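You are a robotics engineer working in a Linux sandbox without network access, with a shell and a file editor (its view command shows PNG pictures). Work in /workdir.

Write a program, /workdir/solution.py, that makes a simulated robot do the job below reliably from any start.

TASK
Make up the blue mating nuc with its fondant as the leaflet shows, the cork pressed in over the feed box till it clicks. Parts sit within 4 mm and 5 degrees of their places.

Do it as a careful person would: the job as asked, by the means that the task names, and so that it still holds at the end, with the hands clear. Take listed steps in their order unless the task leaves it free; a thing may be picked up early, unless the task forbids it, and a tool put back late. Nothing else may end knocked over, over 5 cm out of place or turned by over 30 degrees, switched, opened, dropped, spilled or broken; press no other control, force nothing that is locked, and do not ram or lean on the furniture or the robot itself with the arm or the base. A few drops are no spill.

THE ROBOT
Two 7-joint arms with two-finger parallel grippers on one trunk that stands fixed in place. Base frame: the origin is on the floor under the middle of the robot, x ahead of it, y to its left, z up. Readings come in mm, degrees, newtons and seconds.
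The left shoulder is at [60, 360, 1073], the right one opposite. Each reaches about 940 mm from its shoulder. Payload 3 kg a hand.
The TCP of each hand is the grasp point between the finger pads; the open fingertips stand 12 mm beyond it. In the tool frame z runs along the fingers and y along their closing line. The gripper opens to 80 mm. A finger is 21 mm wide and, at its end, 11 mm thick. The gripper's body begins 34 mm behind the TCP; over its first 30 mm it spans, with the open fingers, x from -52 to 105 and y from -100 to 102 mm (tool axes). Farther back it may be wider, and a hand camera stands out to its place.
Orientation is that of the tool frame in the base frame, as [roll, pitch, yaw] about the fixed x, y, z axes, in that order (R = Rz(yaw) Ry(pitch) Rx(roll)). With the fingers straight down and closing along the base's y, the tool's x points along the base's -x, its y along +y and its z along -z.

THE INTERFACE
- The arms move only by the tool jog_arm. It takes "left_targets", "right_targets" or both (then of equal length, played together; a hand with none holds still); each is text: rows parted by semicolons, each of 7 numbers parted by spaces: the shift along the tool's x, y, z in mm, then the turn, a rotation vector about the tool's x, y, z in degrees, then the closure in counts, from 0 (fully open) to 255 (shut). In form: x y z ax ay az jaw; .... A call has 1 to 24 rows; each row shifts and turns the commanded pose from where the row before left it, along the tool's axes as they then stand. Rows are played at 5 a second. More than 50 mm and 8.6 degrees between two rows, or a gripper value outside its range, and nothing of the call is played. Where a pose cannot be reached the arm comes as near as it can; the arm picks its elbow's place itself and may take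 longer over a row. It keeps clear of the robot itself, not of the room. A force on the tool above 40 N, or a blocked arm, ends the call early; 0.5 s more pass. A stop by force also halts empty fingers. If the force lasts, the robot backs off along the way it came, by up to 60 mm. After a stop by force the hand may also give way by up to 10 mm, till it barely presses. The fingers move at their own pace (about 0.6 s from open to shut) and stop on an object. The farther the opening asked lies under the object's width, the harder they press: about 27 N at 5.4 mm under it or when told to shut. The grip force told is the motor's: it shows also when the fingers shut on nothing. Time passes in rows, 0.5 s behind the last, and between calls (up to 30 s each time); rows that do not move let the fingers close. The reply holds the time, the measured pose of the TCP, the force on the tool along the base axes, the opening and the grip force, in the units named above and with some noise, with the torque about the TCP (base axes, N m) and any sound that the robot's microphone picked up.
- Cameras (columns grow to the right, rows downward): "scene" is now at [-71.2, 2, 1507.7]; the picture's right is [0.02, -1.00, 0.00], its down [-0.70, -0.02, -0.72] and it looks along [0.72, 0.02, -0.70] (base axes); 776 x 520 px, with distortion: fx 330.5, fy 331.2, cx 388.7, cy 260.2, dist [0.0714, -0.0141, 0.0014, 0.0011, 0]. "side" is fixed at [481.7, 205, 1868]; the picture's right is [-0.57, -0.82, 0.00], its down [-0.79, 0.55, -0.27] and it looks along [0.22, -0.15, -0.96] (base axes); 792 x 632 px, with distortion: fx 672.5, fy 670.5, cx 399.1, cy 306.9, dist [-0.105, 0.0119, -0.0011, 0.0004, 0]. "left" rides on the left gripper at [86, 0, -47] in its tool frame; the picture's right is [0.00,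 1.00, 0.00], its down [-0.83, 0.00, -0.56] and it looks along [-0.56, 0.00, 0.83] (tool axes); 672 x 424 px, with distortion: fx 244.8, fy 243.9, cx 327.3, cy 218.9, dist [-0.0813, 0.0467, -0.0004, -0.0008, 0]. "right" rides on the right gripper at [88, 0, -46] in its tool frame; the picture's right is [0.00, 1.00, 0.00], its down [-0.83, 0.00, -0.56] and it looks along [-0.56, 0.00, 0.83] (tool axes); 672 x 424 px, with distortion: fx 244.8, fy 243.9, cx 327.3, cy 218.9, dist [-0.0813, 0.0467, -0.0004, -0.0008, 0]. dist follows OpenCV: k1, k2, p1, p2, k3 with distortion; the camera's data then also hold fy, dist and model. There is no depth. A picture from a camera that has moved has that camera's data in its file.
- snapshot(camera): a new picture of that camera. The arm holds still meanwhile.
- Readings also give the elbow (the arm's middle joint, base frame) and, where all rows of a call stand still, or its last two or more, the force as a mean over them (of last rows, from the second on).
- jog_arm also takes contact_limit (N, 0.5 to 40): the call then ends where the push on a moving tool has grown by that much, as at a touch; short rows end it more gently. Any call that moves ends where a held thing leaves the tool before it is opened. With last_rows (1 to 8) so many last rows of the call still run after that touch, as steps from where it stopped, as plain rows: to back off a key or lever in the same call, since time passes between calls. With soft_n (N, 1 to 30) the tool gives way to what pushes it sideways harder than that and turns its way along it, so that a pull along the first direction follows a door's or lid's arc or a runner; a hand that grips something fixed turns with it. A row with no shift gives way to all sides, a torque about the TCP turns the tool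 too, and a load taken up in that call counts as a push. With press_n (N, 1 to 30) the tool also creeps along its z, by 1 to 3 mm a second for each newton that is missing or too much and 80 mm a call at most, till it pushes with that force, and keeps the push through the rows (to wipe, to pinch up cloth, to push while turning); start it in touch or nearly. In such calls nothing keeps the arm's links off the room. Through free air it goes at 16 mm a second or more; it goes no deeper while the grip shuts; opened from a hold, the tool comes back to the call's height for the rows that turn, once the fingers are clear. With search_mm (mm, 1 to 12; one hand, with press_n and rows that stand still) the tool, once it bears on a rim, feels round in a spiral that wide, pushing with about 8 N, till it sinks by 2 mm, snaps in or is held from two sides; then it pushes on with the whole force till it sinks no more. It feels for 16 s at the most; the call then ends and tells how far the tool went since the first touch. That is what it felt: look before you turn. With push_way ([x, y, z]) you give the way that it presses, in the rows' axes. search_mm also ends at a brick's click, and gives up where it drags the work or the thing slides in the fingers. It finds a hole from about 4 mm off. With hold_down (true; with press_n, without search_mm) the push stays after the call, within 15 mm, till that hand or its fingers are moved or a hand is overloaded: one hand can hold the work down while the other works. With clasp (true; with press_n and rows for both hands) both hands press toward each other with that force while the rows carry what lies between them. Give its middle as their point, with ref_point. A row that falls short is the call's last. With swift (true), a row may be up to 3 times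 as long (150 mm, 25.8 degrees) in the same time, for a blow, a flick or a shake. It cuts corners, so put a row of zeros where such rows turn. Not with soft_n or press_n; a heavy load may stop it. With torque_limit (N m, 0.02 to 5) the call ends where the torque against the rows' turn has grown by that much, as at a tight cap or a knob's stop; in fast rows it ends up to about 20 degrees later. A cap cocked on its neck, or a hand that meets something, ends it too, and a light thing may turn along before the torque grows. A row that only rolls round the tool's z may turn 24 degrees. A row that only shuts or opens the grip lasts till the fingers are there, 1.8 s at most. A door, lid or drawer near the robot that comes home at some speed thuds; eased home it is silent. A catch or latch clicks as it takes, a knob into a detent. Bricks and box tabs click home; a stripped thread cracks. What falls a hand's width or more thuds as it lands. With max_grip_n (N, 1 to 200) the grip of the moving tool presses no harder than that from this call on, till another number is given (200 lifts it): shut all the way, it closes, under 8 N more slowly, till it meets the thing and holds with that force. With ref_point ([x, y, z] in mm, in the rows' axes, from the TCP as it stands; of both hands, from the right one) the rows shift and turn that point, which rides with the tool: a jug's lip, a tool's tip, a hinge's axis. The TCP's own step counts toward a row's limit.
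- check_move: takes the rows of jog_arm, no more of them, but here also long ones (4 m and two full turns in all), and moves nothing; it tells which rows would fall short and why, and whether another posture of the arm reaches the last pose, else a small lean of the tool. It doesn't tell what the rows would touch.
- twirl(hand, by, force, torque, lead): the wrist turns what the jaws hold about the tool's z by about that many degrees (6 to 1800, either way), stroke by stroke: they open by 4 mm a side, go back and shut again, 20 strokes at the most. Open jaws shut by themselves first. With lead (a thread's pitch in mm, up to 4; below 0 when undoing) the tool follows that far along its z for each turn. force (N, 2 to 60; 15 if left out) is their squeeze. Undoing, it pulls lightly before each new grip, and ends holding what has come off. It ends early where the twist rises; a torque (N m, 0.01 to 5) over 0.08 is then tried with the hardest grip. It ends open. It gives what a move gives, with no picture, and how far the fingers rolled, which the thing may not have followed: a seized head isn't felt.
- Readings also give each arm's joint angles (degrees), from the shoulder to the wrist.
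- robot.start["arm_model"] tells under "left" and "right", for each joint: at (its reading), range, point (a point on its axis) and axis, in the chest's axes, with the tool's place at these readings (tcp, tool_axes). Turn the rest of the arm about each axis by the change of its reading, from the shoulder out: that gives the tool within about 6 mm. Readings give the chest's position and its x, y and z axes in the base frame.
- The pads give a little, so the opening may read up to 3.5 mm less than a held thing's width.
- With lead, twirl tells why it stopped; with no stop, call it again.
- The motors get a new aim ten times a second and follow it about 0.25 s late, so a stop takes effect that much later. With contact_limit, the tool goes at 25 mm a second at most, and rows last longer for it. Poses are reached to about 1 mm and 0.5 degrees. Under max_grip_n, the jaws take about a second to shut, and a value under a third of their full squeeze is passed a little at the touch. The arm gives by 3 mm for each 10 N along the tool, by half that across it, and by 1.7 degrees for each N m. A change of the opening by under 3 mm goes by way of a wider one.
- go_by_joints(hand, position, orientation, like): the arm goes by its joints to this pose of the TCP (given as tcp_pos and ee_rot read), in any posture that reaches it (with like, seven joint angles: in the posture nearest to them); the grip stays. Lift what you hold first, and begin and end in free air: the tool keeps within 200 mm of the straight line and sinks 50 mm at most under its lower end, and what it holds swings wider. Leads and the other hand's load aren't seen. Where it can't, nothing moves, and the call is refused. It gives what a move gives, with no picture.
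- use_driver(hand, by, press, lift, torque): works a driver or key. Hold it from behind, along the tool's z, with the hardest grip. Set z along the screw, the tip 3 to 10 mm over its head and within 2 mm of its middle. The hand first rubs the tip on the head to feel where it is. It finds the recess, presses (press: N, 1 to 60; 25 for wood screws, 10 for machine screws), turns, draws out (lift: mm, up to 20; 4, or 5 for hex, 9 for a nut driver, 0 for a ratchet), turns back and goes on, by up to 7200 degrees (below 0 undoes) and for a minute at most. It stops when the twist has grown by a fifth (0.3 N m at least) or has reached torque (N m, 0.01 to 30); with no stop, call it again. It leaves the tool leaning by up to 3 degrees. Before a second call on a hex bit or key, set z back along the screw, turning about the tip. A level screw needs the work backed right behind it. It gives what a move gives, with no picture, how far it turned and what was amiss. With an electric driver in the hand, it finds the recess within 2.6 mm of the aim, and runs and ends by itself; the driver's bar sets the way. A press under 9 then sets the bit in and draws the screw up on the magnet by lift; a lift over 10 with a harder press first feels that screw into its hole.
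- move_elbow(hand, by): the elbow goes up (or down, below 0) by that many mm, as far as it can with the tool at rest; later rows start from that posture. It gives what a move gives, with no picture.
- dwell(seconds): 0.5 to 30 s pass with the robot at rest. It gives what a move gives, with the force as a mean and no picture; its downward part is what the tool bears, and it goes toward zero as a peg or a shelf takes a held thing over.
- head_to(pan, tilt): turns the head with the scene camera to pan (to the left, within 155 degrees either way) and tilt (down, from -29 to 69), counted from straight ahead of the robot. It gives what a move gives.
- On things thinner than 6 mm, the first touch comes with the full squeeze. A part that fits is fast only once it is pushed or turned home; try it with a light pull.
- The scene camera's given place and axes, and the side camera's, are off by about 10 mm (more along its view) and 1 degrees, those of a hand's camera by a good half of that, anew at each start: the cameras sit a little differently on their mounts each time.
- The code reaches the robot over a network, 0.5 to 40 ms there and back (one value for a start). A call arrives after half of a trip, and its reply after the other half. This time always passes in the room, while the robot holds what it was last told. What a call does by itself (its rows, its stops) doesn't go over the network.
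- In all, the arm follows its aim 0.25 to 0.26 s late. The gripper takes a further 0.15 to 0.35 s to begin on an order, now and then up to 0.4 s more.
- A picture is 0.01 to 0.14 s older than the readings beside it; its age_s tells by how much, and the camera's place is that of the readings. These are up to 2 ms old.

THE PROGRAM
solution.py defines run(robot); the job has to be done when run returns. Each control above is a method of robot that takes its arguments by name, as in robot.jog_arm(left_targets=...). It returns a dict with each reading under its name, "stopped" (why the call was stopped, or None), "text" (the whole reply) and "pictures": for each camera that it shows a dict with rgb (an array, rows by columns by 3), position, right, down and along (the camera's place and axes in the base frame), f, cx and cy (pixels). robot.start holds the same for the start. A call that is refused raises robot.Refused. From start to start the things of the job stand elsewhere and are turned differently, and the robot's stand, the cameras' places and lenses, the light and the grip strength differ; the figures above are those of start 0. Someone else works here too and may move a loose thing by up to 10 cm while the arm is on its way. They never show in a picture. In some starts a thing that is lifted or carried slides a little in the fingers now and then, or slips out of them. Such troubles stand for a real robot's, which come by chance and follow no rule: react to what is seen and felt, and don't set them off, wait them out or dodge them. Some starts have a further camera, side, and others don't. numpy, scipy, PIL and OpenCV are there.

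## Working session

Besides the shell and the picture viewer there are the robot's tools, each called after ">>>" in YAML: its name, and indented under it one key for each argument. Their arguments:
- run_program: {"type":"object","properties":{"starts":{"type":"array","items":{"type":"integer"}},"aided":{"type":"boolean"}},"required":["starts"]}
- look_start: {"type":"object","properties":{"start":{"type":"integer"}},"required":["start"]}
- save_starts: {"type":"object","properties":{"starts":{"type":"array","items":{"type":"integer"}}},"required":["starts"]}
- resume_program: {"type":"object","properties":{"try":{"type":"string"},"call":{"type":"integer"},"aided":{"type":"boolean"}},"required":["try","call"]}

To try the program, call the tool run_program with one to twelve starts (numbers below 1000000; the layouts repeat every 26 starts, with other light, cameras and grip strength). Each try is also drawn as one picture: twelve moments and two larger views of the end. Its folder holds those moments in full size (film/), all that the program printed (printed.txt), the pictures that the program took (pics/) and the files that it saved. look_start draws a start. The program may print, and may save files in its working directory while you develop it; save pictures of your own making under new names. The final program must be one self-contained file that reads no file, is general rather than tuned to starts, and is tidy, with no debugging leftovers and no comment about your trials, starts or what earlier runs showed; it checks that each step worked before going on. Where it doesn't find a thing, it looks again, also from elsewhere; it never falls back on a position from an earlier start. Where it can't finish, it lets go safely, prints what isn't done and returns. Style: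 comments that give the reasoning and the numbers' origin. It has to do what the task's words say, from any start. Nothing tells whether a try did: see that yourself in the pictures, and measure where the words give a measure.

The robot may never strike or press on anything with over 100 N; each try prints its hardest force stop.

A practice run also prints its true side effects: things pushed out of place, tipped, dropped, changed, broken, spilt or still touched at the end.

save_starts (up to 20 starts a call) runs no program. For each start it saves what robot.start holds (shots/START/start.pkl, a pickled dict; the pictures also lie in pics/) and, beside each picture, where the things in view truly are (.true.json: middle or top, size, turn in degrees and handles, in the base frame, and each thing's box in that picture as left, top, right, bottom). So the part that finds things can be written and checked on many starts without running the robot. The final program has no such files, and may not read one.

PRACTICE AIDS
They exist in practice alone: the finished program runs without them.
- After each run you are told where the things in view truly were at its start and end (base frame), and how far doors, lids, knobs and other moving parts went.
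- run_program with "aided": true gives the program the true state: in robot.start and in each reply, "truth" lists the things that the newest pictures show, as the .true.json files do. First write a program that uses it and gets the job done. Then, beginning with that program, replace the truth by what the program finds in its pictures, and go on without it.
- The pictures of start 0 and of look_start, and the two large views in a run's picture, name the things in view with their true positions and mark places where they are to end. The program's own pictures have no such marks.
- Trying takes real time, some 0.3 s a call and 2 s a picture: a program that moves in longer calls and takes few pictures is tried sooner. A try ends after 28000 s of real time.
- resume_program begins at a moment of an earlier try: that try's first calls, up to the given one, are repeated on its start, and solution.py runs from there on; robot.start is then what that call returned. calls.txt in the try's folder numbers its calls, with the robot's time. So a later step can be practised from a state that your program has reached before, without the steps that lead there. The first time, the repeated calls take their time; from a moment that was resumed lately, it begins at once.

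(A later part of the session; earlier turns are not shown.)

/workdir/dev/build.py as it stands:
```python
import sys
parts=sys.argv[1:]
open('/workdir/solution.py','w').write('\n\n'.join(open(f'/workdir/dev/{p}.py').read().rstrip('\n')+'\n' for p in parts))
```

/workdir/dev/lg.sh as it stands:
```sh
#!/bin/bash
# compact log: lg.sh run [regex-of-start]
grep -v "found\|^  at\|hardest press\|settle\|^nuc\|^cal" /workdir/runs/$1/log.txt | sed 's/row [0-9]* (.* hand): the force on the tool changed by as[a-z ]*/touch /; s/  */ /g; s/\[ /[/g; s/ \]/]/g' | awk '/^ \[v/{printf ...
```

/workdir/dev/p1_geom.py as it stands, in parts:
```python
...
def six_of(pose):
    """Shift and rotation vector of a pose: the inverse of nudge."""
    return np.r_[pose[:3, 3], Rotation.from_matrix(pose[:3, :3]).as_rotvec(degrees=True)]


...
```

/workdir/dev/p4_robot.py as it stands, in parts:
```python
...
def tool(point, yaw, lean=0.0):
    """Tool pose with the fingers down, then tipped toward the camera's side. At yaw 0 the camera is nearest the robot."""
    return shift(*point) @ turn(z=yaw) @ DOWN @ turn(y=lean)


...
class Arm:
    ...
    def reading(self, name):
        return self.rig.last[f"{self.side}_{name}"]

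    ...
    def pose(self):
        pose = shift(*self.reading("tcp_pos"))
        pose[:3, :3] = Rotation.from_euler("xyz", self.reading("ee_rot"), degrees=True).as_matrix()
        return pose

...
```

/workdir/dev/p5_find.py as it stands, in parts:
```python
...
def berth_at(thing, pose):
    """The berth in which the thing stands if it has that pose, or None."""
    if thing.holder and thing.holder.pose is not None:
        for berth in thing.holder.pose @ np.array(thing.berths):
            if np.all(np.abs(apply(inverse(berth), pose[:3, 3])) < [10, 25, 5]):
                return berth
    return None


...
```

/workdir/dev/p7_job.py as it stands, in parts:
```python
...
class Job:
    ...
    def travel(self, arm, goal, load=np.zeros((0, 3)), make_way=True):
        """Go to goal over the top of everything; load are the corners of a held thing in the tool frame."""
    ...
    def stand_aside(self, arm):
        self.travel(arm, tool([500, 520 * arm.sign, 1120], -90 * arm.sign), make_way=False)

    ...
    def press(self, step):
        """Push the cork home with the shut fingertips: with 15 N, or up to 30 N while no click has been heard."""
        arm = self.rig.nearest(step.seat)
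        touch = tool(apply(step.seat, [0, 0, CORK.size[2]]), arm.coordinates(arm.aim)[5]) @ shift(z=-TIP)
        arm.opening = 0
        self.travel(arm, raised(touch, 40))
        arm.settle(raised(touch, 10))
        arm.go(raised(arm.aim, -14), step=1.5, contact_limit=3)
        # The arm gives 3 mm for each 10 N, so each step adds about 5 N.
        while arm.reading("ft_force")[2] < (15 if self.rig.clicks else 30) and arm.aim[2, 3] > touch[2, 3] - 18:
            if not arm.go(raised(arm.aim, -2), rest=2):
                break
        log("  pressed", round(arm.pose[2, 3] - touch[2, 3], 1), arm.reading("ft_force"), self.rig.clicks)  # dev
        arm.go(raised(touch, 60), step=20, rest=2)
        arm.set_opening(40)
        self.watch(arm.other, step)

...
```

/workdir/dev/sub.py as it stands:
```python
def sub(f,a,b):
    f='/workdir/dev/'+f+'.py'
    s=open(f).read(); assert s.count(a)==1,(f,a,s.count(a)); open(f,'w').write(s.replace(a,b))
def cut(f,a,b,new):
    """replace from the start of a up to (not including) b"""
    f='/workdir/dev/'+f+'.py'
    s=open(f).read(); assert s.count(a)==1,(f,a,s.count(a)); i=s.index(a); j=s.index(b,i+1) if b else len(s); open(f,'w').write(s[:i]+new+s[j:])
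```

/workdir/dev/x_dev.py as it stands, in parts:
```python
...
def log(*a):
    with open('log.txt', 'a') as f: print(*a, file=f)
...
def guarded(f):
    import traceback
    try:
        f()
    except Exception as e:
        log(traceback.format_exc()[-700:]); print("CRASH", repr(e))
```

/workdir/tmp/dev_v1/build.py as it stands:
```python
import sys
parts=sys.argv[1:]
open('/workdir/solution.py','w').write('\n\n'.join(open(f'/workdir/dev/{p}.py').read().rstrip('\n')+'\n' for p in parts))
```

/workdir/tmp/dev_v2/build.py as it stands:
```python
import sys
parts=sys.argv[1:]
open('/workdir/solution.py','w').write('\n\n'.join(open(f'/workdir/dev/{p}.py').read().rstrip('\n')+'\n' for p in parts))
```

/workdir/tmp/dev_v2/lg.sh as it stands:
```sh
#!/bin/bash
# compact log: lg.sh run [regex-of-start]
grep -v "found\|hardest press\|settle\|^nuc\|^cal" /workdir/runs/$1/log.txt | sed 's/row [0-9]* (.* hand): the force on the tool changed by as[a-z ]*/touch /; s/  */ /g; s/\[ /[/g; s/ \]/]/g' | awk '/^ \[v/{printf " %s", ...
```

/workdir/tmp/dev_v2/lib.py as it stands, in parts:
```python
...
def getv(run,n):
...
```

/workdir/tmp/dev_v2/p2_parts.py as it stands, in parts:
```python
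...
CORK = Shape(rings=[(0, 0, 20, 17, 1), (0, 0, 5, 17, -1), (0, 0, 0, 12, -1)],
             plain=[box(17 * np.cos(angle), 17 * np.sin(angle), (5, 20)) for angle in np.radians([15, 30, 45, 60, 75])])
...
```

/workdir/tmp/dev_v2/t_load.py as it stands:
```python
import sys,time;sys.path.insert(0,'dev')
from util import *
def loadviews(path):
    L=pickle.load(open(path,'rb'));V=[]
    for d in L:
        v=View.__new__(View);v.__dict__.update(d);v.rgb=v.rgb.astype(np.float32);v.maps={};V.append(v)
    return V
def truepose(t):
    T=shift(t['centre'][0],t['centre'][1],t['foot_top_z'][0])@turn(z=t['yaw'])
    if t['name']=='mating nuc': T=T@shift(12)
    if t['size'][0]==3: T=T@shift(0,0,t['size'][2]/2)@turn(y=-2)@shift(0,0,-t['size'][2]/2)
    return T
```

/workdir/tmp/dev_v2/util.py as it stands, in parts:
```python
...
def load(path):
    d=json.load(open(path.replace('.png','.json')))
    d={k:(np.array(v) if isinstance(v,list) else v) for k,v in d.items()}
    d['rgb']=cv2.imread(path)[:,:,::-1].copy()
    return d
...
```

>>> run_program:
  starts: [112,113,114,115,116,117]

```text
start 112: the program ran to its end; ended at 26 s after 10 calls; force stops 0; side effects: none; picture: runs/018_start112/film.png
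truly, at the start (base frame, mm): mating nuc middle [658.0, -172.0, 800.0], turned -79.0 degrees; comb frame middle [641.0, 170.0, 811.0], turned -88.0 degrees; comb frame middle [643.0, 125.0, 811.0], turned -88.0 degrees; comb frame middle [644.0, 80.0, 811.0], turned -88.0 degrees; comb frame middle [646.0, 35.0, 811.0], turned -88.0 degrees; entrance gate middle [830.0, -86.0, 801.0], turned -84.0 degrees; queen excluder middle [836.0, -141.0, 799.0], turned -84.0 degrees; vent screen middle [842.0, -196.0, 780.0], turned -84.0 degrees; feed box middle [614.0, -469.0, 790.0], turned 171.0 degrees; fondant block middle [895.0, -285.0, 783.0], turned 68.0 degrees; fondant block middle [597.0, -591.0, 783.0], turned 140.0 degrees; inner cover middle [920.0, -483.0, 750.0], turned 12.0 degrees; nuc roof middle [831.0, 195.0, 769.0], turned 84.0 degrees; cork middle [726.0, -429.0, 750.0], turned 175.0 degrees; frame stand middle [643.0, 103.0, 796.0], turned -88.0 degrees; slotted block middle [836.0, -143.0, 753.0], turned -84.0 degrees
truly, at the end (base frame, mm): mating nuc middle [658.0, -172.0, 800.0], turned -79.0 degrees; comb frame middle [641.0, 170.0, 811.0], turned -88.0 degrees; comb frame middle [643.0, 125.0, 811.0], turned -88.0 degrees; comb frame middle [644.0, 80.0, 811.0], turned -88.0 degrees; comb frame middle [646.0, 35.0, 811.0], turned -88.0 degrees; entrance gate middle [830.0, -86.0, 801.0], turned -84.0 degrees; queen excluder middle [836.0, -141.0, 799.0], turned -84.0 degrees; vent screen middle [842.0, -196.0, 780.0], turned -84.0 degrees; feed box middle [614.0, -469.0, 790.0], turned 171.0 degrees; fondant block middle [895.0, -285.0, 783.0], turned 68.0 degrees; fondant block middle [597.0, -591.0, 783.0], turned 140.0 degrees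; inner cover middle [920.0, -483.0, 750.0], turned 12.0 degrees; nuc roof middle [831.0, 195.0, 769.0], turned 84.0 degrees; cork middle [726.0, -429.0, 750.0], turned 175.0 degrees; slotted block middle [836.0, -143.0, 753.0], turned -84.0 degrees; frame stand middle [643.0, 103.0, 796.0], turned -88.0 degrees
CRASH Trouble('the arm does not get there')

start 113: the program ran to its end; ended at 684 s after 394 calls; force stops 0; side effects: none; picture: runs/018_start113/film.png
truly, at the start (base frame, mm): mating nuc middle [660.0, 92.0, 800.0], turned -90.0 degrees; comb frame middle [648.0, 413.0, 811.0], turned -96.0 degrees; comb frame middle [643.0, 369.0, 811.0], turned -96.0 degrees; comb frame middle [637.0, 324.0, 811.0], turned -96.0 degrees; comb frame middle [632.0, 279.0, 811.0], turned -96.0 degrees; entrance gate middle [808.0, 146.0, 801.0], turned -82.0 degrees; queen excluder middle [816.0, 91.0, 799.0], turned -82.0 degrees; vent screen middle [823.0, 36.0, 780.0], turned -82.0 degrees; feed box middle [622.0, -142.0, 790.0], turned 166.0 degrees; fondant block middle [629.0, -271.0, 783.0], turned -22.0 degrees; fondant block middle [706.0, -185.0, 783.0], turned 88.0 degrees; inner cover middle [845.0, -176.0, 750.0], turned -87.0 degrees; nuc roof middle [847.0, 338.0, 769.0], turned -98.0 degrees; cork middle [554.0, 28.0, 750.0], turned -87.0 degrees; frame stand middle [640.0, 346.0, 796.0], turned -96.0 degrees; slotted block middle [816.0, 89.0, 753.0], turned -82.0 degrees
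truly, at the end (base frame, mm): mating nuc middle [660.0, 92.0, 800.0], turned -90.0 degrees; comb frame middle [659.0, 134.0, 812.0], turned -90.0 degrees; comb frame middle [660.0, 167.0, 812.0], turned 91.0 degrees; comb frame middle [660.0, 101.0, 812.0], turned 90.0 degrees; comb frame middle [660.0, 68.0, 812.0], turned 90.0 degrees; entrance gate middle [661.0, 194.0, 803.0], turned -90.0 degrees; queen excluder middle [661.0, 49.0, 805.0], turned -90.0 degrees; vent screen middle [660.0, -34.0, 824.0], turned -90.0 degrees; feed box middle [661.0, 11.0, 802.0], turned 90.0 degrees; fondant block middle [684.0, 12.0, 799.0], turned 90.0 degrees; fondant block middle [637.0, 11.0, 799.0], turned 89.0 degrees; inner cover middle [660.0, 80.0, 870.0], turned -90.0 degrees; nuc roof middle [660.0, 80.0, 880.0], turned -89.0 degrees; cork middle [660.0, 10.0, 869.0], turned 33.0 degrees; frame stand middle [640.0, 346.0, 796.0], turned -96.0 degrees

start 114: the program ran to its end; ended at 483 s after 244 calls; force stops 0; side effects: nuc fondant1 is still touched; picture: runs/018_start114/film.png
truly, at the start (base frame, mm): mating nuc middle [655.0, 115.0, 800.0], turned -93.0 degrees; comb frame middle [661.0, 439.0, 811.0], turned -96.0 degrees; comb frame middle [656.0, 394.0, 811.0], turned -96.0 degrees; comb frame middle [651.0, 350.0, 811.0], turned -96.0 degrees; comb frame middle [647.0, 305.0, 811.0], turned -96.0 degrees; entrance gate middle [832.0, 116.0, 801.0], turned -65.0 degrees; queen excluder middle [855.0, 66.0, 799.0], turned -65.0 degrees; vent screen middle [879.0, 16.0, 780.0], turned -65.0 degrees; feed box middle [634.0, -163.0, 790.0], turned -89.0 degrees; fondant block middle [768.0, -366.0, 783.0], turned 121.0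 degrees; fondant block middle [591.0, -379.0, 783.0], turned 17.0 degrees; inner cover middle [814.0, -190.0, 750.0], turned -89.0 degrees; nuc roof middle [847.0, 344.0, 769.0], turned -89.0 degrees; cork middle [636.0, -305.0, 750.0], turned 47.0 degrees; frame stand middle [654.0, 372.0, 796.0], turned -96.0 degrees
truly, at the end (base frame, mm): mating nuc middle [656.0, 115.0, 800.0], turned -93.0 degrees; comb frame middle [661.0, 439.0, 811.0], turned -96.0 degrees; comb frame middle [656.0, 394.0, 811.0], turned -96.0 degrees; comb frame middle [651.0, 350.0, 811.0], turned -96.0 degrees; comb frame middle [647.0, 305.0, 811.0], turned -96.0 degrees; entrance gate middle [661.0, 217.0, 803.0], turned 87.0 degrees; queen excluder middle [653.0, 72.0, 805.0], turned -93.0 degrees; vent screen middle [651.0, -11.0, 824.0], turned -93.0 degrees; feed box middle [653.0, 34.0, 802.0], turned -93.0 degrees; fondant block middle [657.0, 20.0, 948.0], turned -97.0 degrees; fondant block middle [591.0, -379.0, 783.0], turned 17.0 degrees; inner cover middle [814.0, -190.0, 750.0], turned -89.0 degrees; nuc roof middle [847.0, 344.0, 769.0], turned -89.0 degrees; cork middle [636.0, -305.0, 750.0], turned 47.0 degrees; frame stand middle [654.0, 372.0, 796.0], turned -96.0 degrees; slotted block middle [856.0, 64.0, 753.0], turned -65.0 degrees
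CRASH Trouble('the arm does not get there')

start 115: the program ran to its end; ended at 811 s after 447 calls; force stops 0; side effects: none; picture: runs/018_start115/film.png
truly, at the start (base frame, mm): mating nuc middle [629.0, -67.0, 800.0], turned -88.0 degrees; comb frame middle [630.0, 281.0, 811.0], turned -82.0 degrees; comb frame middle [636.0, 236.0, 811.0], turned -82.0 degrees; comb frame middle [643.0, 192.0, 811.0], turned -82.0 degrees; comb frame middle [649.0, 147.0, 811.0], turned -82.0 degrees; entrance gate middle [800.0, -45.0, 801.0], turned -95.0 degrees; queen excluder middle [795.0, -100.0, 799.0], turned -95.0 degrees; vent screen middle [790.0, -155.0, 780.0], turned -95.0 degrees; feed box middle [649.0, -268.0, 790.0], turned -91.0 degrees; fondant block middle [680.0, -360.0, 783.0], turned -28.0 degrees; fondant block middle [571.0, -414.0, 783.0], turned 118.0 degrees; inner cover middle [860.0, -398.0, 750.0], turned 62.0 degrees; nuc roof middle [833.0, 233.0, 769.0], turned -90.0 degrees; cork middle [667.0, -456.0, 750.0], turned 127.0 degrees; frame stand middle [640.0, 214.0, 796.0], turned -82.0 degrees; slotted block middle [795.0, -102.0, 753.0], turned -95.0 degrees
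truly, at the end (base frame, mm): mating nuc middle [629.0, -67.0, 800.0], turned -88.0 degrees; comb frame middle [632.0, 280.0, 811.0], turned -81.0 degrees; comb frame middle [636.0, 236.0, 811.0], turned -82.0 degrees; comb frame middle [643.0, 192.0, 811.0], turned -82.0 degrees; comb frame middle [649.0, 147.0, 811.0], turned -82.0 degrees; entrance gate middle [626.0, 34.0, 803.0], turned 92.0 degrees; queen excluder middle [629.0, -111.0, 805.0], turned -88.0 degrees; vent screen middle [634.0, -192.0, 824.0], turned 92.0 degrees; feed box middle [632.0, -149.0, 802.0], turned -88.0 degrees; fondant block middle [656.0, -146.0, 799.0], turned 92.0 degrees; fondant block middle [607.0, -148.0, 799.0], turned -89.0 degrees; inner cover middle [860.0, -398.0, 750.0], turned 62.0 degrees; nuc roof middle [833.0, 233.0, 769.0], turned -90.0 degrees; cork middle [667.0, -456.0, 750.0], turned 127.0 degrees; frame stand middle [640.0, 214.0, 796.0], turned -82.0 degrees; comb honey pack middle [655.0, 620.0, 749.0], turned -85.0 degrees
CRASH Trouble('the arm does not get there')

start 116: the program ran to its end; ended at 143 s after 72 calls; force stops 0; side effects: none; picture: runs/018_start116/film.png
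truly, at the start (base frame, mm): mating nuc middle [641.0, 37.0, 800.0], turned -88.0 degrees; comb frame middle [640.0, 366.0, 811.0], turned -87.0 degrees; comb frame middle [643.0, 321.0, 811.0], turned -87.0 degrees; comb frame middle [645.0, 276.0, 811.0], turned -87.0 degrees; comb frame middle [648.0, 231.0, 811.0], turned -87.0 degrees; entrance gate middle [789.0, 95.0, 801.0], turned -84.0 degrees; queen excluder middle [795.0, 40.0, 799.0], turned -84.0 degrees; vent screen middle [800.0, -16.0, 780.0], turned -84.0 degrees; feed box middle [643.0, -172.0, 790.0], turned 77.0 degrees; fondant block middle [623.0, -383.0, 783.0], turned 81.0 degrees; fondant block middle [751.0, -261.0, 783.0], turned 71.0 degrees; inner cover middle [883.0, -213.0, 750.0], turned -93.0 degrees; nuc roof middle [862.0, 323.0, 769.0], turned -92.0 degrees; cork middle [760.0, -132.0, 750.0], turned 39.0 degrees; frame stand middle [644.0, 298.0, 796.0], turned -87.0 degrees; slotted block middle [795.0, 38.0, 753.0], turned -84.0 degrees
truly, at the end (base frame, mm): mating nuc middle [641.0, 37.0, 800.0], turned -88.0 degrees; comb frame middle [640.0, 366.0, 811.0], turned -87.0 degrees; comb frame middle [643.0, 321.0, 811.0], turned -87.0 degrees; comb frame middle [645.0, 276.0, 811.0], turned -87.0 degrees; comb frame middle [648.0, 231.0, 811.0], turned -87.0 degrees; entrance gate middle [636.0, 139.0, 803.0], turned -88.0 degrees; queen excluder middle [794.0, 41.0, 799.0], turned -84.0 degrees; vent screen middle [801.0, -15.0, 780.0], turned -84.0 degrees; feed box middle [643.0, -172.0, 790.0], turned 77.0 degrees; fondant block middle [623.0, -383.0, 783.0], turned 81.0 degrees; fondant block middle [751.0, -261.0, 783.0], turned 71.0 degrees; inner cover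 middle [883.0, -213.0, 750.0], turned -93.0 degrees; nuc roof middle [862.0, 323.0, 769.0], turned -92.0 degrees; cork middle [760.0, -132.0, 750.0], turned 39.0 degrees; frame stand middle [644.0, 298.0, 796.0], turned -87.0 degrees
CRASH Trouble('the vent screen would not go on its seat')

start 117: the program ran to its end; ended at 701 s after 422 calls; force stops 0; side effects: none; picture: runs/018_start117/film.png
truly, at the start (base frame, mm): mating nuc middle [659.0, 56.0, 800.0], turned -87.0 degrees; comb frame middle [625.0, 372.0, 811.0], turned -87.0 degrees; comb frame middle [628.0, 327.0, 811.0], turned -87.0 degrees; comb frame middle [630.0, 282.0, 811.0], turned -87.0 degrees; comb frame middle [633.0, 237.0, 811.0], turned -87.0 degrees; entrance gate middle [816.0, 82.0, 801.0], turned -95.0 degrees; queen excluder middle [812.0, 27.0, 799.0], turned -95.0 degrees; vent screen middle [807.0, -28.0, 780.0], turned -95.0 degrees; feed box middle [608.0, -164.0, 790.0], turned 31.0 degrees; fondant block middle [630.0, -345.0, 783.0], turned -16.0 degrees; fondant block middle [714.0, -228.0, 783.0], turned -63.0 degrees; inner cover middle [863.0, -238.0, 750.0], turned -102.0 degrees; nuc roof middle [852.0, 292.0, 769.0], turned -95.0 degrees; cork middle [730.0, -355.0, 750.0], turned 75.0 degrees; frame stand middle [629.0, 305.0, 796.0], turned -87.0 degrees
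truly, at the end (base frame, mm): mating nuc middle [658.0, 57.0, 800.0], turned -87.0 degrees; comb frame middle [655.0, 131.0, 812.0], turned 93.0 degrees; comb frame middle [656.0, 99.0, 812.0], turned -87.0 degrees; comb frame middle [661.0, 32.0, 812.0], turned 93.0 degrees; comb frame middle [659.0, 66.0, 812.0], turned 93.0 degrees; entrance gate middle [653.0, 159.0, 803.0], turned 93.0 degrees; queen excluder middle [660.0, 13.0, 805.0], turned -87.0 degrees; vent screen middle [666.0, -69.0, 824.0], turned -87.0 degrees; feed box middle [663.0, -24.0, 802.0], turned -87.0 degrees; fondant block middle [687.0, -25.0, 799.0], turned 93.0 degrees; fondant block middle [638.0, -26.0, 799.0], turned 93.0 degrees; inner cover middle [658.0, 44.0, 870.0], turned -87.0 degrees; nuc roof middle [659.0, 44.0, 880.0], turned -87.0 degrees; cork middle [662.0, -26.0, 869.0], turned -72.0 degrees; frame stand middle [629.0, 305.0, 796.0], turned -87.0 degrees; comb honey pack middle [655.0, 720.0, 749.0], turned -85.0 degrees
```

```bash
cd /workdir; ls runs/018_start113 | grep -v pkl; grep -h "^  at\|short\|HEARD.*reach" runs/018_start112/log.txt | cut -c1-200; echo; grep -h "^  at right\|short\|HEARD.*reach" runs/018_start114/log.txt | tail -32 | cut -c1-200
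```

```text
calls.txt
film
film.png
log.txt
pics
printed.txt
solution.py
  at left 6.6 [ 654.  280. 1112.    0.   34. -180.] [  15.   -5.   -7.  131.  -14.   21. -161.]
  at right 12.7 [ 654. -280. 1112.    0.   34.  180.] [  11.   -5.   -3.  131.  -12.   21. -162.]
  at right 17.9 [ 500. -520. 1120.    0.    0.   90.] [  -7.  -16.  -12.  128.   -4.   67. -107.]
  at left 21.1 [ 650. -180.  961.    0.   25. -180.] [  41.   44.    6.   75.  -30.   47. -117.]
  HEARD 25.5 ['left hand out of reach, approached as far as the arm can: row 17 (row 17: the arm is stretched; short by 22.0 mm and 0.0 degrees)'] None
  at left 25.5 [ 669. -187.  993.    0.    0.  -90.] [ 42.  64.  -0.  29.   0.  87. -48.]
  short [ 15.5 -16.2  -0.1  -0.   -0.1  -0.2] [42.0, 63.8, -0.4, 29.3, 0.4, 86.9, -47.9]

  short [ -1.5   9.6 -14.6  -0.4   0.3  -0.4] [163.7, -73.7, -91.1, 80.8, -74.2, 91.8, -113.1]
  at right 258.4 [ 634. -164.  857.    0.    0.  180.] [ 133.  -81.  -96.  109.  -83.   81. -120.]
  at right 269.4 [ 654. -280. 1112.    0.   34.  180.] [ 106.  -73.  -72.  124.  -93.   75. -123.]
  at right 284.1 [ 634. -162.  987.    0.    0.  180.] [ 132.  -73.  -85.  106.  -72.   90. -121.]
  HEARD 298.2 ['right hand out of reach, approached as far as the arm can: row 8 (row 8: joint 1 at its end (1 is at the shoulder); short by 10.0 mm and 0.0 degrees)'] None
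  at right 298.2 [651.  34. 972.   0.   0. 177.] [ 164.  -72.  -92.   81.  -73.   90. -113.]
  short [ -0.1   9.5 -16.3   0.2   0.3   0.1] [163.6, -72.5, -92.1, 80.8, -72.6, 90.5, -113.1]
  at right 300.7 [ 634. -163.  857.    0.    0.  180.] [ 134.  -79.  -98.  108.  -81.   80. -120.]
  at right 312.0 [ 654. -280. 1112.    0.   34.  180.] [ 106.  -71.  -72.  124.  -92.   73. -123.]
  at right 322.2 [ 632. -162.  987.    0.    0.  180.] [ 132.  -71.  -86.  106.  -71.   88. -122.]
  HEARD 341.2 ['right hand out of reach, approached as far as the arm can: row 2 (row 2: joint 1 at its end (1 is at the shoulder); short by 9.0 mm and 7.0 degrees)'] None
  at right 341.2 [651.  34. 972.   0.   0.  -3.] [164. -75. -90.  80. -75.  93.  59.]
  short [ -1.  -11.3 -15.   -0.    0.   -7.7] [163.6, -74.8, -90.0, 80.3, -75.0, 92.6, 59.1]
  at right 347.7 [ 632. -162.  857.    0.    0.  180.] [ 133.  -82.  -96.  109.  -84.   82. -119.]
  at right 358.8 [ 654. -280. 1112.    0.   34.  180.] [ 106.  -73.  -71.  125.  -94.   76. -123.]
  at right 369.7 [ 633. -161.  987.    0.    0.  180.] [ 132.  -73.  -85.  106.  -73.   90. -121.]
  HEARD 385.0 ['right hand out of reach, approached as far as the arm can: row 8 (row 8: joint 1 at its end (1 is at the shoulder); short by 10.0 mm and 0.0 degrees)'] None
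  at right 385.0 [652.  34. 972.   0.   0. 177.] [ 164.  -74.  -91.   81.  -74.   92. -113.]
  short [ -1.1  10.3 -15.6   0.1   0.1  -0.2] [163.5, -74.0, -90.7, 80.8, -74.2, 91.8, -113.2]
  at right 387.5 [ 632. -161.  857.    0.    0.  180.] [ 133.  -81.  -96.  109.  -83.   81. -118.]
  at right 398.8 [ 654. -280. 1112.    0.   34.  180.] [ 106.  -73.  -71.  125.  -93.   75. -123.]
  at right 410.2 [ 633. -162.  987.    0.    0.  180.] [ 132.  -74.  -85.  106.  -73.   90. -121.]
  at right 415.8 [ 654. -280. 1112.    0.   34.  180.] [ 106.  -72.  -72.  124.  -93.   75. -123.]
  at right 427.2 [ 675. -129.  987.   -0.    5.  180.] [ 140.  -72.  -88.   98.  -77.   86. -121.]
  at right 443.7 [650.  34. 972.   0.   5. 177.] [ 163.  -73.  -93.   84.  -77.   87. -110.]
  at right 466.6 [ 767. -366.  978.    0.    0.  -58.] [ 133.  -61. -107.   81.  -58.   80.   85.]
  HEARD 480.8 ['right hand out of reach, approached as far as the arm can: row 22 (row 22: joint 1 at its end (1 is at the shoulder); short by 13.0 mm and 4.0 degrees)'] None
  at right 481.5 [651.  34. 963.   0.   0.  87.] [164. -78. -89.  80. -78.  93. -19.]
  short [ 12.3  -6.1 -14.4   0.2  -0.2   3.9] [163.6, -77.5, -88.6, 80.1, -78.1, 93.3, -19.1]
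  HEARD 482.3 ['right hand out of reach, approached as far as the arm can: row 1 (row 1: joint 1 at its end (1 is at the shoulder); short by 4.0 mm and 0.0 degrees)'] None
  at right 483.0 [ 768. -366.  848.    0.    0.  -59.] [164. -73. -92.  80. -73.  91. -20.]
  short [ 387.9  105.2 -139.8   -0.    -0.3 -141.7] [163.7, -73.0, -92.0, 79.7, -73.1, 91.0, -19.5]
```

```bash
cd /workdir && grep -h "^  at left\|short\|HEARD.*reach\|TROUBLE\|STEP" runs/018_start115/log.txt | tail -32 | cut -c1-200; echo; dev/lg.sh 018_start116 | tail -32 | head -22
```

```text
  HEARD 633.1 ['left hand out of reach, approached as far as the arm can: row 23 (row 23: joint 1 at its end (1 is at the shoulder); short by 13.0 mm and 5.0 degrees)'] None
  HEARD 633.8 ['left hand out of reach, approached as far as the arm can: row 1 (row 1: joint 1 at its end (1 is at the shoulder); short by 16.0 mm and 7.0 degrees)'] None
  at left 633.8 [630. -92. 972.   0.   0.   2.] [164. -71. -93.  84. -71.  89.  48.]
  short [  4.   49.6 -14.   -0.1  -0.2  20.9] [163.9, -71.2, -92.7, 84.3, -71.3, 89.2, 48.5]
TROUBLE comb frame the arm does not get there t 633.8
  at left 639.2 [ 631.  280.  964.    0.    0. -172.] [ 117.  -82.  -82.  114.  -79.   94. -120.]
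  at left 661.4 [ 654.  280. 1112.    0.   34. -180.] [ 107.  -74.  -71.  124.  -94.   76. -123.]
  at left 669.4 [ 631.  282.  987.    0.    0. -171.] [ 117.  -76.  -82.  112.  -74.   92. -121.]
  HEARD 686.6 ['left hand out of reach, approached as far as the arm can: row 23 (row 23: joint 1 at its end (1 is at the shoulder); short by 11.0 mm and 5.0 degrees)'] None
  HEARD 687.3 ['left hand out of reach, approached as far as the arm can: row 1 (row 1: joint 1 at its end (1 is at the shoulder); short by 17.0 mm and 7.0 degrees)'] None
  at left 687.3 [631. -92. 972.   0.   0.   2.] [164. -71. -92.  84. -71.  90.  48.]
  short [  3.9  51.1 -16.    0.   -0.1  20.6] [163.7, -71.3, -92.4, 84.1, -71.3, 89.6, 48.5]
TROUBLE comb frame the arm does not get there t 687.3
  at left 692.5 [ 631.  280.  964.    0.    0. -172.] [ 118.  -82.  -82.  113.  -79.   94. -120.]
  at left 717.5 [ 654.  280. 1112.    0.   34. -180.] [ 107.  -73.  -71.  124.  -94.   76. -122.]
  at left 725.8 [ 631.  281.  987.    0.    0. -171.] [ 117.  -75.  -83.  113.  -73.   91. -121.]
  HEARD 739.4 ['left hand out of reach, approached as far as the arm can: row 11 (row 11: joint 1 at its end (1 is at the shoulder); short by 13.0 mm and 0.0 degrees)'] None
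  at left 739.4 [ 630.  -92.  972.    0.    0. -178.] [ 164.  -72.  -92.   84.  -72.   90. -110.]
  short [  1.6 -53.8 -16.   -0.3   0.1  -1. ] [163.5, -72.5, -91.5, 83.6, -72.4, 90.2, -110.2]
TROUBLE comb frame the arm does not get there t 739.4
  at left 742.1 [ 631.  280.  964.    0.    0. -172.] [ 116.  -75.  -85.  114.  -74.   88. -122.]
  at left 765.0 [ 654.  280. 1112.    0.   34. -180.] [ 106.  -72.  -72.  125.  -93.   74. -123.]
  at left 773.0 [ 630.  281.  987.    0.    0. -172.] [ 117.  -73.  -84.  113.  -72.   89. -122.]
  HEARD 790.2 ['left hand out of reach, approached as far as the arm can: row 23 (row 23: joint 1 at its end (1 is at the shoulder); short by 12.0 mm and 5.0 degrees)'] None
  HEARD 790.9 ['left hand out of reach, approached as far as the arm can: row 1 (row 1: joint 1 at its end (1 is at the shoulder); short by 17.0 mm and 7.0 degrees)'] None
  at left 790.9 [631. -92. 972.   0.   0.   2.] [164. -72. -92.  84. -72.  90.  49.]
  short [  3.7  50.7 -15.1  -0.1  -0.2  20.7] [163.7, -72.1, -91.8, 84.2, -72.2, 90.1, 48.9]
TROUBLE comb frame the arm does not get there t 790.9
  at left 796.4 [ 631.  280.  964.    0.    0. -172.] [ 117.  -82.  -82.  114.  -79.   94. -120.]
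  short [ 0.4  3.3  9.6 -0.2 -0.2  0.4] [27.6, 29.7, 7.5, 95.2, 32.5, 43.5, -79.5]
  at left 802.2 [ 630.  281.  881.    0.    0. -172.] [ 116.  -82.  -92.  116.  -84.   85. -119.]
  short [-1.6  5.3 10.2 -0.1  0.  -0. ] [-1.6, -16.9, -16.9, 130.4, -5.3, 66.1, -105.7]

 [v1]
STEP entrance gate t 40.8
 plan left [787.9 92.9 848. 0. -5. 5.5] open 19 price 3.0 [v2]
 see slotted block [0.2 0.2 0.7] 0.83 [v3]
 see slotted block [-0.1 -0.3 0.1] 0.89
 grip 2.3 34.8 [-0.4, 0.4, 1.2]
 held [-0.7 0.6 0.1 0.1 -0.1 -0.9] 0.95
 see nuc [-0.4 -0.3 0.] 0.9 [v4]
 down 8.4 [-0.5 0.4 8.3] [0.4, 3.1, 0.9] 2.3
 fits [46 4 18 14]
 placed [-1.9 1.5 -0.1 0. 0. -0.1] 0.47 [v5]
STEP vent screen t 99.7
TROUBLE vent screen no hand gets at the vent screen t 99.7 [v6]
TROUBLE vent screen no hand gets at the vent screen t 111.2 [v7]
TROUBLE vent screen no hand gets at the vent screen t 118.2 [v8]
TROUBLE vent screen no hand gets at the vent screen t 123.1 [v9]
TROUBLE vent screen no hand gets at the vent screen t 127.8 [v10]
TROUBLE vent screen no hand gets at the vent screen t 134.2 [v11]
TROUBLE vent screen no hand gets at the vent screen t 138.9 [v12]
Traceback (most recent call last):
 File "solution.py", line 1641, in guarded
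 f()
```

```bash
cd /workdir && for r in 018_start114:right 018_start115:left; do grep -h "^  at ${r#*:}" runs/${r%:*}/log.txt | awk '{l[NR]=$0; s=$0; sub(/.*\[/,"",s); split(s,q," "); if (!d && (q[1]+0>100||q[1]+0<-100)) {d=1; print l[NR-2]; print l[NR-1]; print $0}}'; done; grep -h "^  at" runs/018_start11[37]/log.txt | sed 's/.*\[//; s/\]//; s/\./ /g' | awk '{print int($1/15)*15, int($3/15)*15}' | sort -n | uniq -c | tr '\n' ';'; echo; grep "found" runs/018_start116/log.txt | tail -16; python3 -c "
import pickle;d=pickle.load(open('shots/0/start.pkl','rb'));import pprint;print(d['arm_model']['left'])"
```

```text
  at right 169.0 [618.  -9. 938.  -0. -30.  -3.] [ 89.  37. -56. 119.  27.  18.  24.]
  at right 187.1 [ 500. -520. 1120.    0.    0.   90.] [ 57. -42. -62. 126. -37.  80. -80.]
  at right 203.5 [ 645. -121. 1014.   -0.  -30.   87.] [ 129.  -41. -104.  114.  -17.   43.  -60.]
  at left 392.8 [ 607. -152.  884.   -0.   -0.  -89.] [ 64.  54. -32.  71.  29.  63. -59.]
  at left 414.1 [ 500.  520. 1120.    0.    0.  -90.] [ 48. -33. -58. 127. -29.  74. -86.]
  at left 430.4 [649.  43. 993.  -0. -30. -88.] [ 151.  -36. -121.  109.   -4.   38.  -64.]
      6 0 -15;      2 0 -30;      8 0 0;      2 15 -15;      8 15 -30;     19 15 0;      2 15 15;      9 30 -15;     13 30 -30;      3 30 -45;     15 30 0;      5 45 -15;      9 45 -30;      5 45 -45;      1 45 -60;      5 60 -30;      5 60 -60;      4 75 -60;      1 90 -75;      1 105 -105;      2 105 -90;      1 120 -105;      1 120 -75;      8 120 -90;      4 135 -105;      2 135 -120;      1 135 -90;     10 150 -105;      2 150 -120;      4 150 -90;
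  found cork [ 760.  -132.7   20. ] 0.83
  found nuc [641.3  24.1 -87.6] 0.86
  found roof [861.7 323.5  88. ] 0.64
  found inner cover [ 882.6 -214.   -93.6] 0.77
  found comb frame [645.4 275.5  93.4] 0.95
  found comb frame [642.8 320.8  93.3] 0.99
  found comb frame [648.2 230.5  93.6] 0.96
  found comb frame [640.2 365.4  93.4] 0.71
  found frame stand [644.1 298.1  93.4] 0.83
  found feed box [ 643.1 -172.7   77.5] 0.84
  found queen excluder [794.9  38.2  96.3] 0.79
  found slotted block [794.9  37.9  95.6] 0.8
  found vent screen [801.1 -15.9  95.8] 0.72
  found fondant block [ 623.2 -383.5   80.7] 0.83
  found fondant block [ 751.2 -261.   146.5] 0.64
  found cork [ 759.9 -132.6   20. ] 0.83
{'at': [5.55, -25.83, 7.94, 140.3, 3.79, 65.36, 11.12], 'range': [[-164.0, 164.0], [-99.0, 99.0], [-164.0, 164.0], [6.0, 174.0], [-164.0, 164.0], [-33.0, 179.0], [-209.0, 119.0]], 'point': [[60.0, 360.0, 0.0], [60.0, 360.0, 0.0], [-77.0, 373.3, 284.4], [-4.9, 354.9, 320.0], [370.2, 275.6, 234.8], [370.2, 275.6, 234.8], [456.5, 258.6, 127.8]], 'axis': [[0.0, 0.0, -1.0], [0.0967, 0.9953, 0.0], [0.4337, -0.0421, -0.9001], [0.2195, 0.9738, 0.0601], [-0.8919, 0.1753, 0.4169], [0.1928, 0.9812, 0.0], [0.0, 0.0, 1.0]], 'slides': [False, False, False, False, False, False, False], 'tcp': [456.5, 258.6, 27.8], 'tool_axes': [[-1.0, 0.0, 0.0], [0.0, 1.0, 0.0], [0.0, 0.0, -1.0]]}
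```

```bash
cd /workdir && dev/lg.sh 018_start113 | tail -n +52 | grep -v "^ see\|^ fits\|^ grip"
```

```text
 placed [0.6 -0.8 -0.6 0.4 -0.2 -0.1] 0.88 [v21]
STEP fondant block t 250.8
 plan right [629.5 -269.6 823. 0. 0. -22.2] open 58 price 0.0 [v22]
 held [-0.5 0. -0.7 -0.4 1.1 -0.6] 0.78
 STOP right touch [661.3 10.3 839.5] goal [658.9 12.3 838.9] [0.3, 0.0, -2.9]
 down 0.0 [0. 1.4 1.2] [0.3, 0.0, -2.9] 41.8
 placed [0.1 -21. 0.2 0. -0.1 -0.8] 0.89 [v25]
 slide left [-0.4 21. 0.8] [662.6 10.4 854.2 0. -0.1 -90.9]
 STOP left touch [662.3 10.7 854.] goal [661.6 11.4 848.7] [1.3, 0.7, 0.2]
 placed [-1.3 0.5 0.1 -0. 0.2 -0.2] 0.65 [v26]
STEP fondant block t 313.4
 plan right [705.8 -184.7 823. 0. 0. 89.5] open 58 price 8.6 [v27]
TROUBLE fondant block the slotted block is not where it was t 320.4 [v28]
 plan right [705.4 -184.4 823. 0. 0. 89.] open 58 price 8.6 [v29]
 held [1.4 -0.1 -0.2 -0.1 -1.1 0.1] 0.66
 down 35.0 [-0.6 0.9 35.2] [0.5, 0.1, -2.4] 41.9
 placed [-1.9 -1.2 0.3 -0. 0.2 -0.4] 0.77 [v32]
 slide left [2. 1.2 0.4] [637.9 8.5 854.3 0. -0.2 -90.6]
 STOP left touch [638.3 9.2 853.9] goal [638.5 8.2 852.2] [-0.3, -0.2, 0.6]
 placed [0.7 -0.7 0.1 -0. -0.3 -1.2] 0.95 [v33]
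STEP fondant block t 384.4
 placed [-1. 0.4 0.1 -0. 0.1 -0.3] 0.83 [v34]
STEP comb frame t 384.4
 plan left [632.6 279.9 856. 0. 0. -6.8] open 28 price 6.1 [v35]
 held [0.2 -0.2 -0.3 -0.1 -0.3 0.3] 0.94
 down 14.9 [0.2 0.2 13.7] [0.5, -0.2, -0.6] 19.7
 placed [-0.3 -0.1 -0.2 -0. 0.2 0.1] 0.96 [v38]
STEP comb frame t 419.7
 plan left [638.2 324.7 856. 0. 0. -6.6] open 28 price 6.3 [v39]
 held [0.5 -0.1 -0.2 -0. -0.4 0.4] 0.89
 down 15.6 [-0.2 -0.3 16.4] [0.6, 0.1, 0.2] 19.6
 placed [-0.4 -0.5 -0.2 0.1 0.1 -0.2] 0.97 [v42]
STEP comb frame t 458.4
 plan left [648.5 414. 856. 0. 0. -6.7] open 28 price 6.3 [v43]
 held [-0. -0.2 -0.5 0.1 -0. 0.4] 0.84
 down 15.9 [0.3 -0.5 15.3] [-0.6, -0.1, -0.7] 19.4
 placed [0.2 0.6 0. 0.1 -0.2 0.1] 0.99 [v46]
STEP comb frame t 493.3
 plan left [643.5 369.3 856. 0. 0. -6.7] open 36 price 3.9 [v47]
 held [-0.5 -0.2 0.3 0.3 -0.5 0.3] 0.94
 down 15.2 [0.2 0.2 15.3] [0.6, -0.4, 0.3] 19.4
 placed [-0.5 0.2 -0.2 -0.2 0.2 0.7] 0.96 [v50]
STEP inner cover t 529.2
 plan right [780. -179.6 759. 0. 0. 92.7] open 26 price 0.0 [v51]
 held [1. 0.2 0. 0.1 0.2 -0.] 0.83
 STOP right touch [594.4 80.7 879.2] goal [595.9 80.3 875.7] [-1.1, 1.0, 1.0]
 down 0.0 [-0.1 0.1 0.2] [-1.1, 1.0, 1.0] 9.7
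 placed [0.4 0.2 0.2 -0. -0. -0.] 0.95 [v54]
STEP cork t 558.5
 plan left [698.2 414.2 759. 0. 0. 65.] open 50 price 0.0 [v55]
TROUBLE cork the cork is not where it was t 564.3 [v56]
 plan right [550.7 29.1 757.9 0. -25. 0.] open 50 price 3.5 [v57]
 held [0.1 -0.1 0.3 0. 0. 0.] 0.5
 down 4.2 [-0.3 -0.1 5.2] [0.0, 0.0, -0.2] 32.8
 placed [-0.2 0.2 -0.3 -0. 0.1 -0.] 0.96 [v60]
 HEARD 628.5 ['heard: snap'] snap
 STOP right touch [660.8 10. 891.1] goal [662. 9.8 882.4] [-0.2, 0.2, -0.3]
 pressed 3.8 [-3.8, -4.1, 17.3] 1
 placed [-0.1 -0.1 -0.9 -0.1 0.1 0.] 0.92 [v61]
STEP roof t 638.3
 plan left [846.7 337.9 793. 5. 0. -98.7] open 36 price 4.5 [v62]
 held [0.4 0.7 0.2 0.4 -0. 0.2] 0.96
 STOP left touch [659.6 79.8 904.3] goal [659.4 78.6 906.5] [0.2, 0.1, -1.8]
 down 0.0 [0.3 -0.3 0.1] [0.2, 0.1, -1.8] 20.0
 placed [-0.7 0.4 -0.2 -0.1 -0. 0.1] 0.99 [v65]
ALL DONE 683.7
```

```bash
cd /workdir && export OMP_NUM_THREADS=1 && head -24 runs/018_start116/log.txt | grep found; cat > tmp/t.py <<'EOF'
exec(open('dev/lib.py').read())
for n in (1,5,6):
    V,kit,th=getv('018_start116',n)
    print(n,[(t.name[:6],t.base and t.base.name[:5], None if t.pose is None else six_of(t.pose)[[0,1,2,4,5]].round(1).tolist()) for t in (kit.gate,kit.vent,kit.excluder,kit.block)])
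EOF
python3 tmp/t.py; grep -n " 187.1 \| 269.4 \| 258.4 " runs/018_start114/calls.txt
```

```text
  found nuc [641.2  24.2 -87.5] 0.83
  found roof [861.8 323.4  87.9] 0.69
  found inner cover [ 882.4 -214.   -93.6] 0.79
  found comb frame [645.5 275.5  93.4] 0.96
  found comb frame [642.7 320.8  93.4] 0.95
  found comb frame [648.2 230.4  93.6] 0.93
  found comb frame [640.2 365.4  93.4] 0.72
  found frame stand [644.2 298.2  93.4] 0.82
  found feed box [ 643.1 -172.6   77.5] 0.87
  found queen excluder [794.4  50.2  95.9] 0.78
  found slotted block [794.8  37.3  95.3] 0.68
  found entrance gate [788.9  93.   95.5] 0.85
1 [('entran', 'slott', [788.9, 93.0, 746.0, 1.5, 95.5]), ('vent s', 'slott', [801.0, -16.6, 746.0, 1.1, 95.6]), ('queen ', None, [794.4, 50.2, 745.9, -4.0, 95.9]), ('slotte', None, [794.8, 37.3, 740.0, 0.0, 95.3])]
5 [('entran', 'nuc', [634.5, 136.5, 747.9, 0.0, 92.4]), ('vent s', 'slott', [801.8, -16.4, 746.0, 1.0, 96.5]), ('queen ', None, [794.4, 50.2, 745.9, -4.0, 95.9]), ('slotte', None, [794.9, 37.4, 740.0, 0.0, 96.2])]
6 [('entran', 'nuc', [635.1, 136.0, 747.9, 0.0, 92.3]), ('vent s', 'slott', [801.1, -15.8, 746.0, 0.7, 96.0]), ('queen ', None, [794.2, 48.0, 745.8, -2.7, 96.1]), ('slotte', None, [794.8, 37.9, 740.0, 0.0, 95.7])]
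97:97 187.1 s jog_arm
139:139 258.4 s jog_arm
145:145 269.4 s jog_arm
146:146 269.4 s snapshot
```

```bash
cd /workdir && python3 - <<'EOF'
exec(open('/workdir/dev/sub.py').read())
sub('p5_find','< [10, 25, 5]','< [20, 25, 5]')
sub('p7_job','[0, 0, CORK.size[2]]','[0, 0, CORK.bounds[1, 2]]')
EOF
cat > dev/x_exp.py <<'EOF'
def run(robot):
    job = Job(robot); rig = job.rig; arm = rig.right
    def J(tag): log(tag, rig.last["time"], np.round(arm.reading("joint angles")), arm.reading("elbow"), arm.pose[:3, 3])
    def up(by=400):
        rig.last = robot.move_elbow(hand="right", by=by); J("elbow " + str(rig.last["stopped"])); log([l for l in rig.last["text"].splitlines() if not l.startswith(("time", "left_", "right_", "chest", "head"))])
    J("start")
    up(); up()
    job.travel(arm, tool([651, 34, 972], 177)); J("work")
    up()
    job.travel(arm, tool([618, -9, 938], -3, -30)); J("watch")
    up()
    job.stand_aside(arm); J("aside")
    up()
    job.travel(arm, tool([645, -121, 1014], 87, -30)); J("watch")
    job.travel(arm, tool([620, -660, 1060], 90)); J("aside2")
    job.travel(arm, tool([618, -9, 938], -3, -30)); J("watch")
    job.travel(arm, tool([620, -660, 1060], 90)); J("aside2")
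    job.travel(arm, tool([645, -121, 1014], 87, -30)); J("watch")
_run = run
def run(robot): guarded(lambda: _run(robot))
EOF
python3 dev/build.py p1_geom p2_parts p3_vision p4_robot p5_find p6_plan p7_job x_dev x_exp
```

```text
(no output)
```

>>> resume_program:
  try: "018_start114"
  call: 145

```text
start 114: the program ran to its end; ended at 306 s after 15 calls; force stops 0; side effects: none; picture: runs/019_start114/film.png
truly, at the start (base frame, mm): mating nuc middle [655.0, 115.0, 800.0], turned -93.0 degrees; comb frame middle [661.0, 439.0, 811.0], turned -96.0 degrees; comb frame middle [656.0, 394.0, 811.0], turned -96.0 degrees; comb frame middle [651.0, 350.0, 811.0], turned -96.0 degrees; comb frame middle [647.0, 305.0, 811.0], turned -96.0 degrees; entrance gate middle [832.0, 116.0, 801.0], turned -65.0 degrees; queen excluder middle [855.0, 66.0, 799.0], turned -65.0 degrees; vent screen middle [879.0, 16.0, 780.0], turned -65.0 degrees; feed box middle [634.0, -163.0, 790.0], turned -89.0 degrees; fondant block middle [768.0, -366.0, 783.0], turned 121.0 degrees; fondant block middle [591.0, -379.0, 783.0], turned 17.0 degrees; inner cover middle [814.0, -190.0, 750.0], turned -89.0 degrees; nuc roof middle [847.0, 344.0, 769.0], turned -89.0 degrees; cork middle [636.0, -305.0, 750.0], turned 47.0 degrees; frame stand middle [654.0, 372.0, 796.0], turned -96.0 degrees
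truly, at the end (base frame, mm): mating nuc middle [655.0, 115.0, 800.0], turned -93.0 degrees; comb frame middle [661.0, 439.0, 811.0], turned -96.0 degrees; comb frame middle [656.0, 394.0, 811.0], turned -96.0 degrees; comb frame middle [651.0, 350.0, 811.0], turned -96.0 degrees; comb frame middle [647.0, 305.0, 811.0], turned -96.0 degrees; entrance gate middle [661.0, 217.0, 803.0], turned 87.0 degrees; queen excluder middle [652.0, 71.0, 879.0], turned -93.0 degrees; vent screen middle [649.0, -10.0, 824.0], turned -93.0 degrees; feed box middle [634.0, -161.0, 790.0], turned -90.0 degrees; fondant block middle [768.0, -366.0, 783.0], turned 121.0 degrees; fondant block middle [591.0, -379.0, 783.0], turned 17.0 degrees; inner cover middle [814.0, -190.0, 750.0], turned -89.0 degrees; nuc roof middle [847.0, 344.0, 769.0], turned -89.0 degrees; cork middle [636.0, -305.0, 750.0], turned 47.0 degrees; slotted block middle [856.0, 64.0, 753.0], turned -65.0 degrees; frame stand middle [654.0, 372.0, 796.0], turned -96.0 degrees
```

```bash
cd /workdir && grep -v "^  at" runs/019_start114/log.txt | cut -c1-220
```

```text
start 264.6 [ 105.  -70.  -72.  125.  -91.   72. -122.] [209.1, -618.7, 1208.5] [ 653.2 -280.7 1112.9]
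elbow None 267.2 [  75.  -13.  -66.  130.  -36.   25. -145.] [121.9, -417.8, 1385.7] [ 653.5 -280.4 1112.6]
['right hand out of reach, approached as far as the arm can: row 1']
elbow None 268.5 [  53.   -8.  -45.  131.  -24.   22. -154.] [116.8, -382.3, 1393.7] [ 653.5 -280.4 1112.8]
['right hand out of reach, approached as far as the arm can: row 1']
work 274.6 [  53.   37.  -25.   84.   16.   63. -152.] [237.9, -180.8, 1281.5] [650.3  34.9 972. ]
elbow None 275.7 [  43.   35.  -12.   84.    7.   62. -147.] [252.4, -203.8, 1288.6] [650.4  34.4 972.2]
['right hand out of reach, approached as far as the arm can: row 1']
watch 281.7 [ 91.  39. -57. 118.  31.  19.  22.] [126.7, -125.1, 1291.3] [617.5  -8.5 938.1]
elbow None 283.7 [ 51.  22. -19. 118. -34.  19.  68.] [201.1, -228.1, 1335.6] [617.7  -8.9 938.4]
['right hand out of reach, approached as far as the arm can: row 1']
aside 287.2 [   8.  -17.  -26.  128.   -8.   68. -104.] [43.9, -399.1, 1396.7] [ 502.5 -519.3 1120.6]
elbow None 288.1 [   8.  -17.  -26.  128.   -8.   68. -104.] [43.9, -399.1, 1396.7] [ 502.6 -519.2 1120.5]
['right hand out of reach, approached as far as the arm can: row 1']
watch 291.0 [ 25.  14.  -9. 112.  41.  51. -96.] [210.1, -305.2, 1359.2] [ 645.  -121.2 1013. ]
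aside2 294.5 [   1.   18.  -32.   99.   11.   66. -125.] [224.9, -404.8, 1353.5] [ 621.6 -659.6 1061.4]
watch 298.4 [ 70.  26. -38. 120. -12.  16.  52.] [176.3, -189.6, 1330.9] [617.1  -8.1 937.8]
aside2 302.3 [  -0.   18.  -31.   99.   10.   66. -125.] [224.7, -403.6, 1350.7] [ 621.4 -659.4 1060.8]
watch 305.9 [ 25.  14.  -9. 112.  41.  51. -96.] [209.0, -308.3, 1359.3] [ 645.3 -119.5 1014.5]
```

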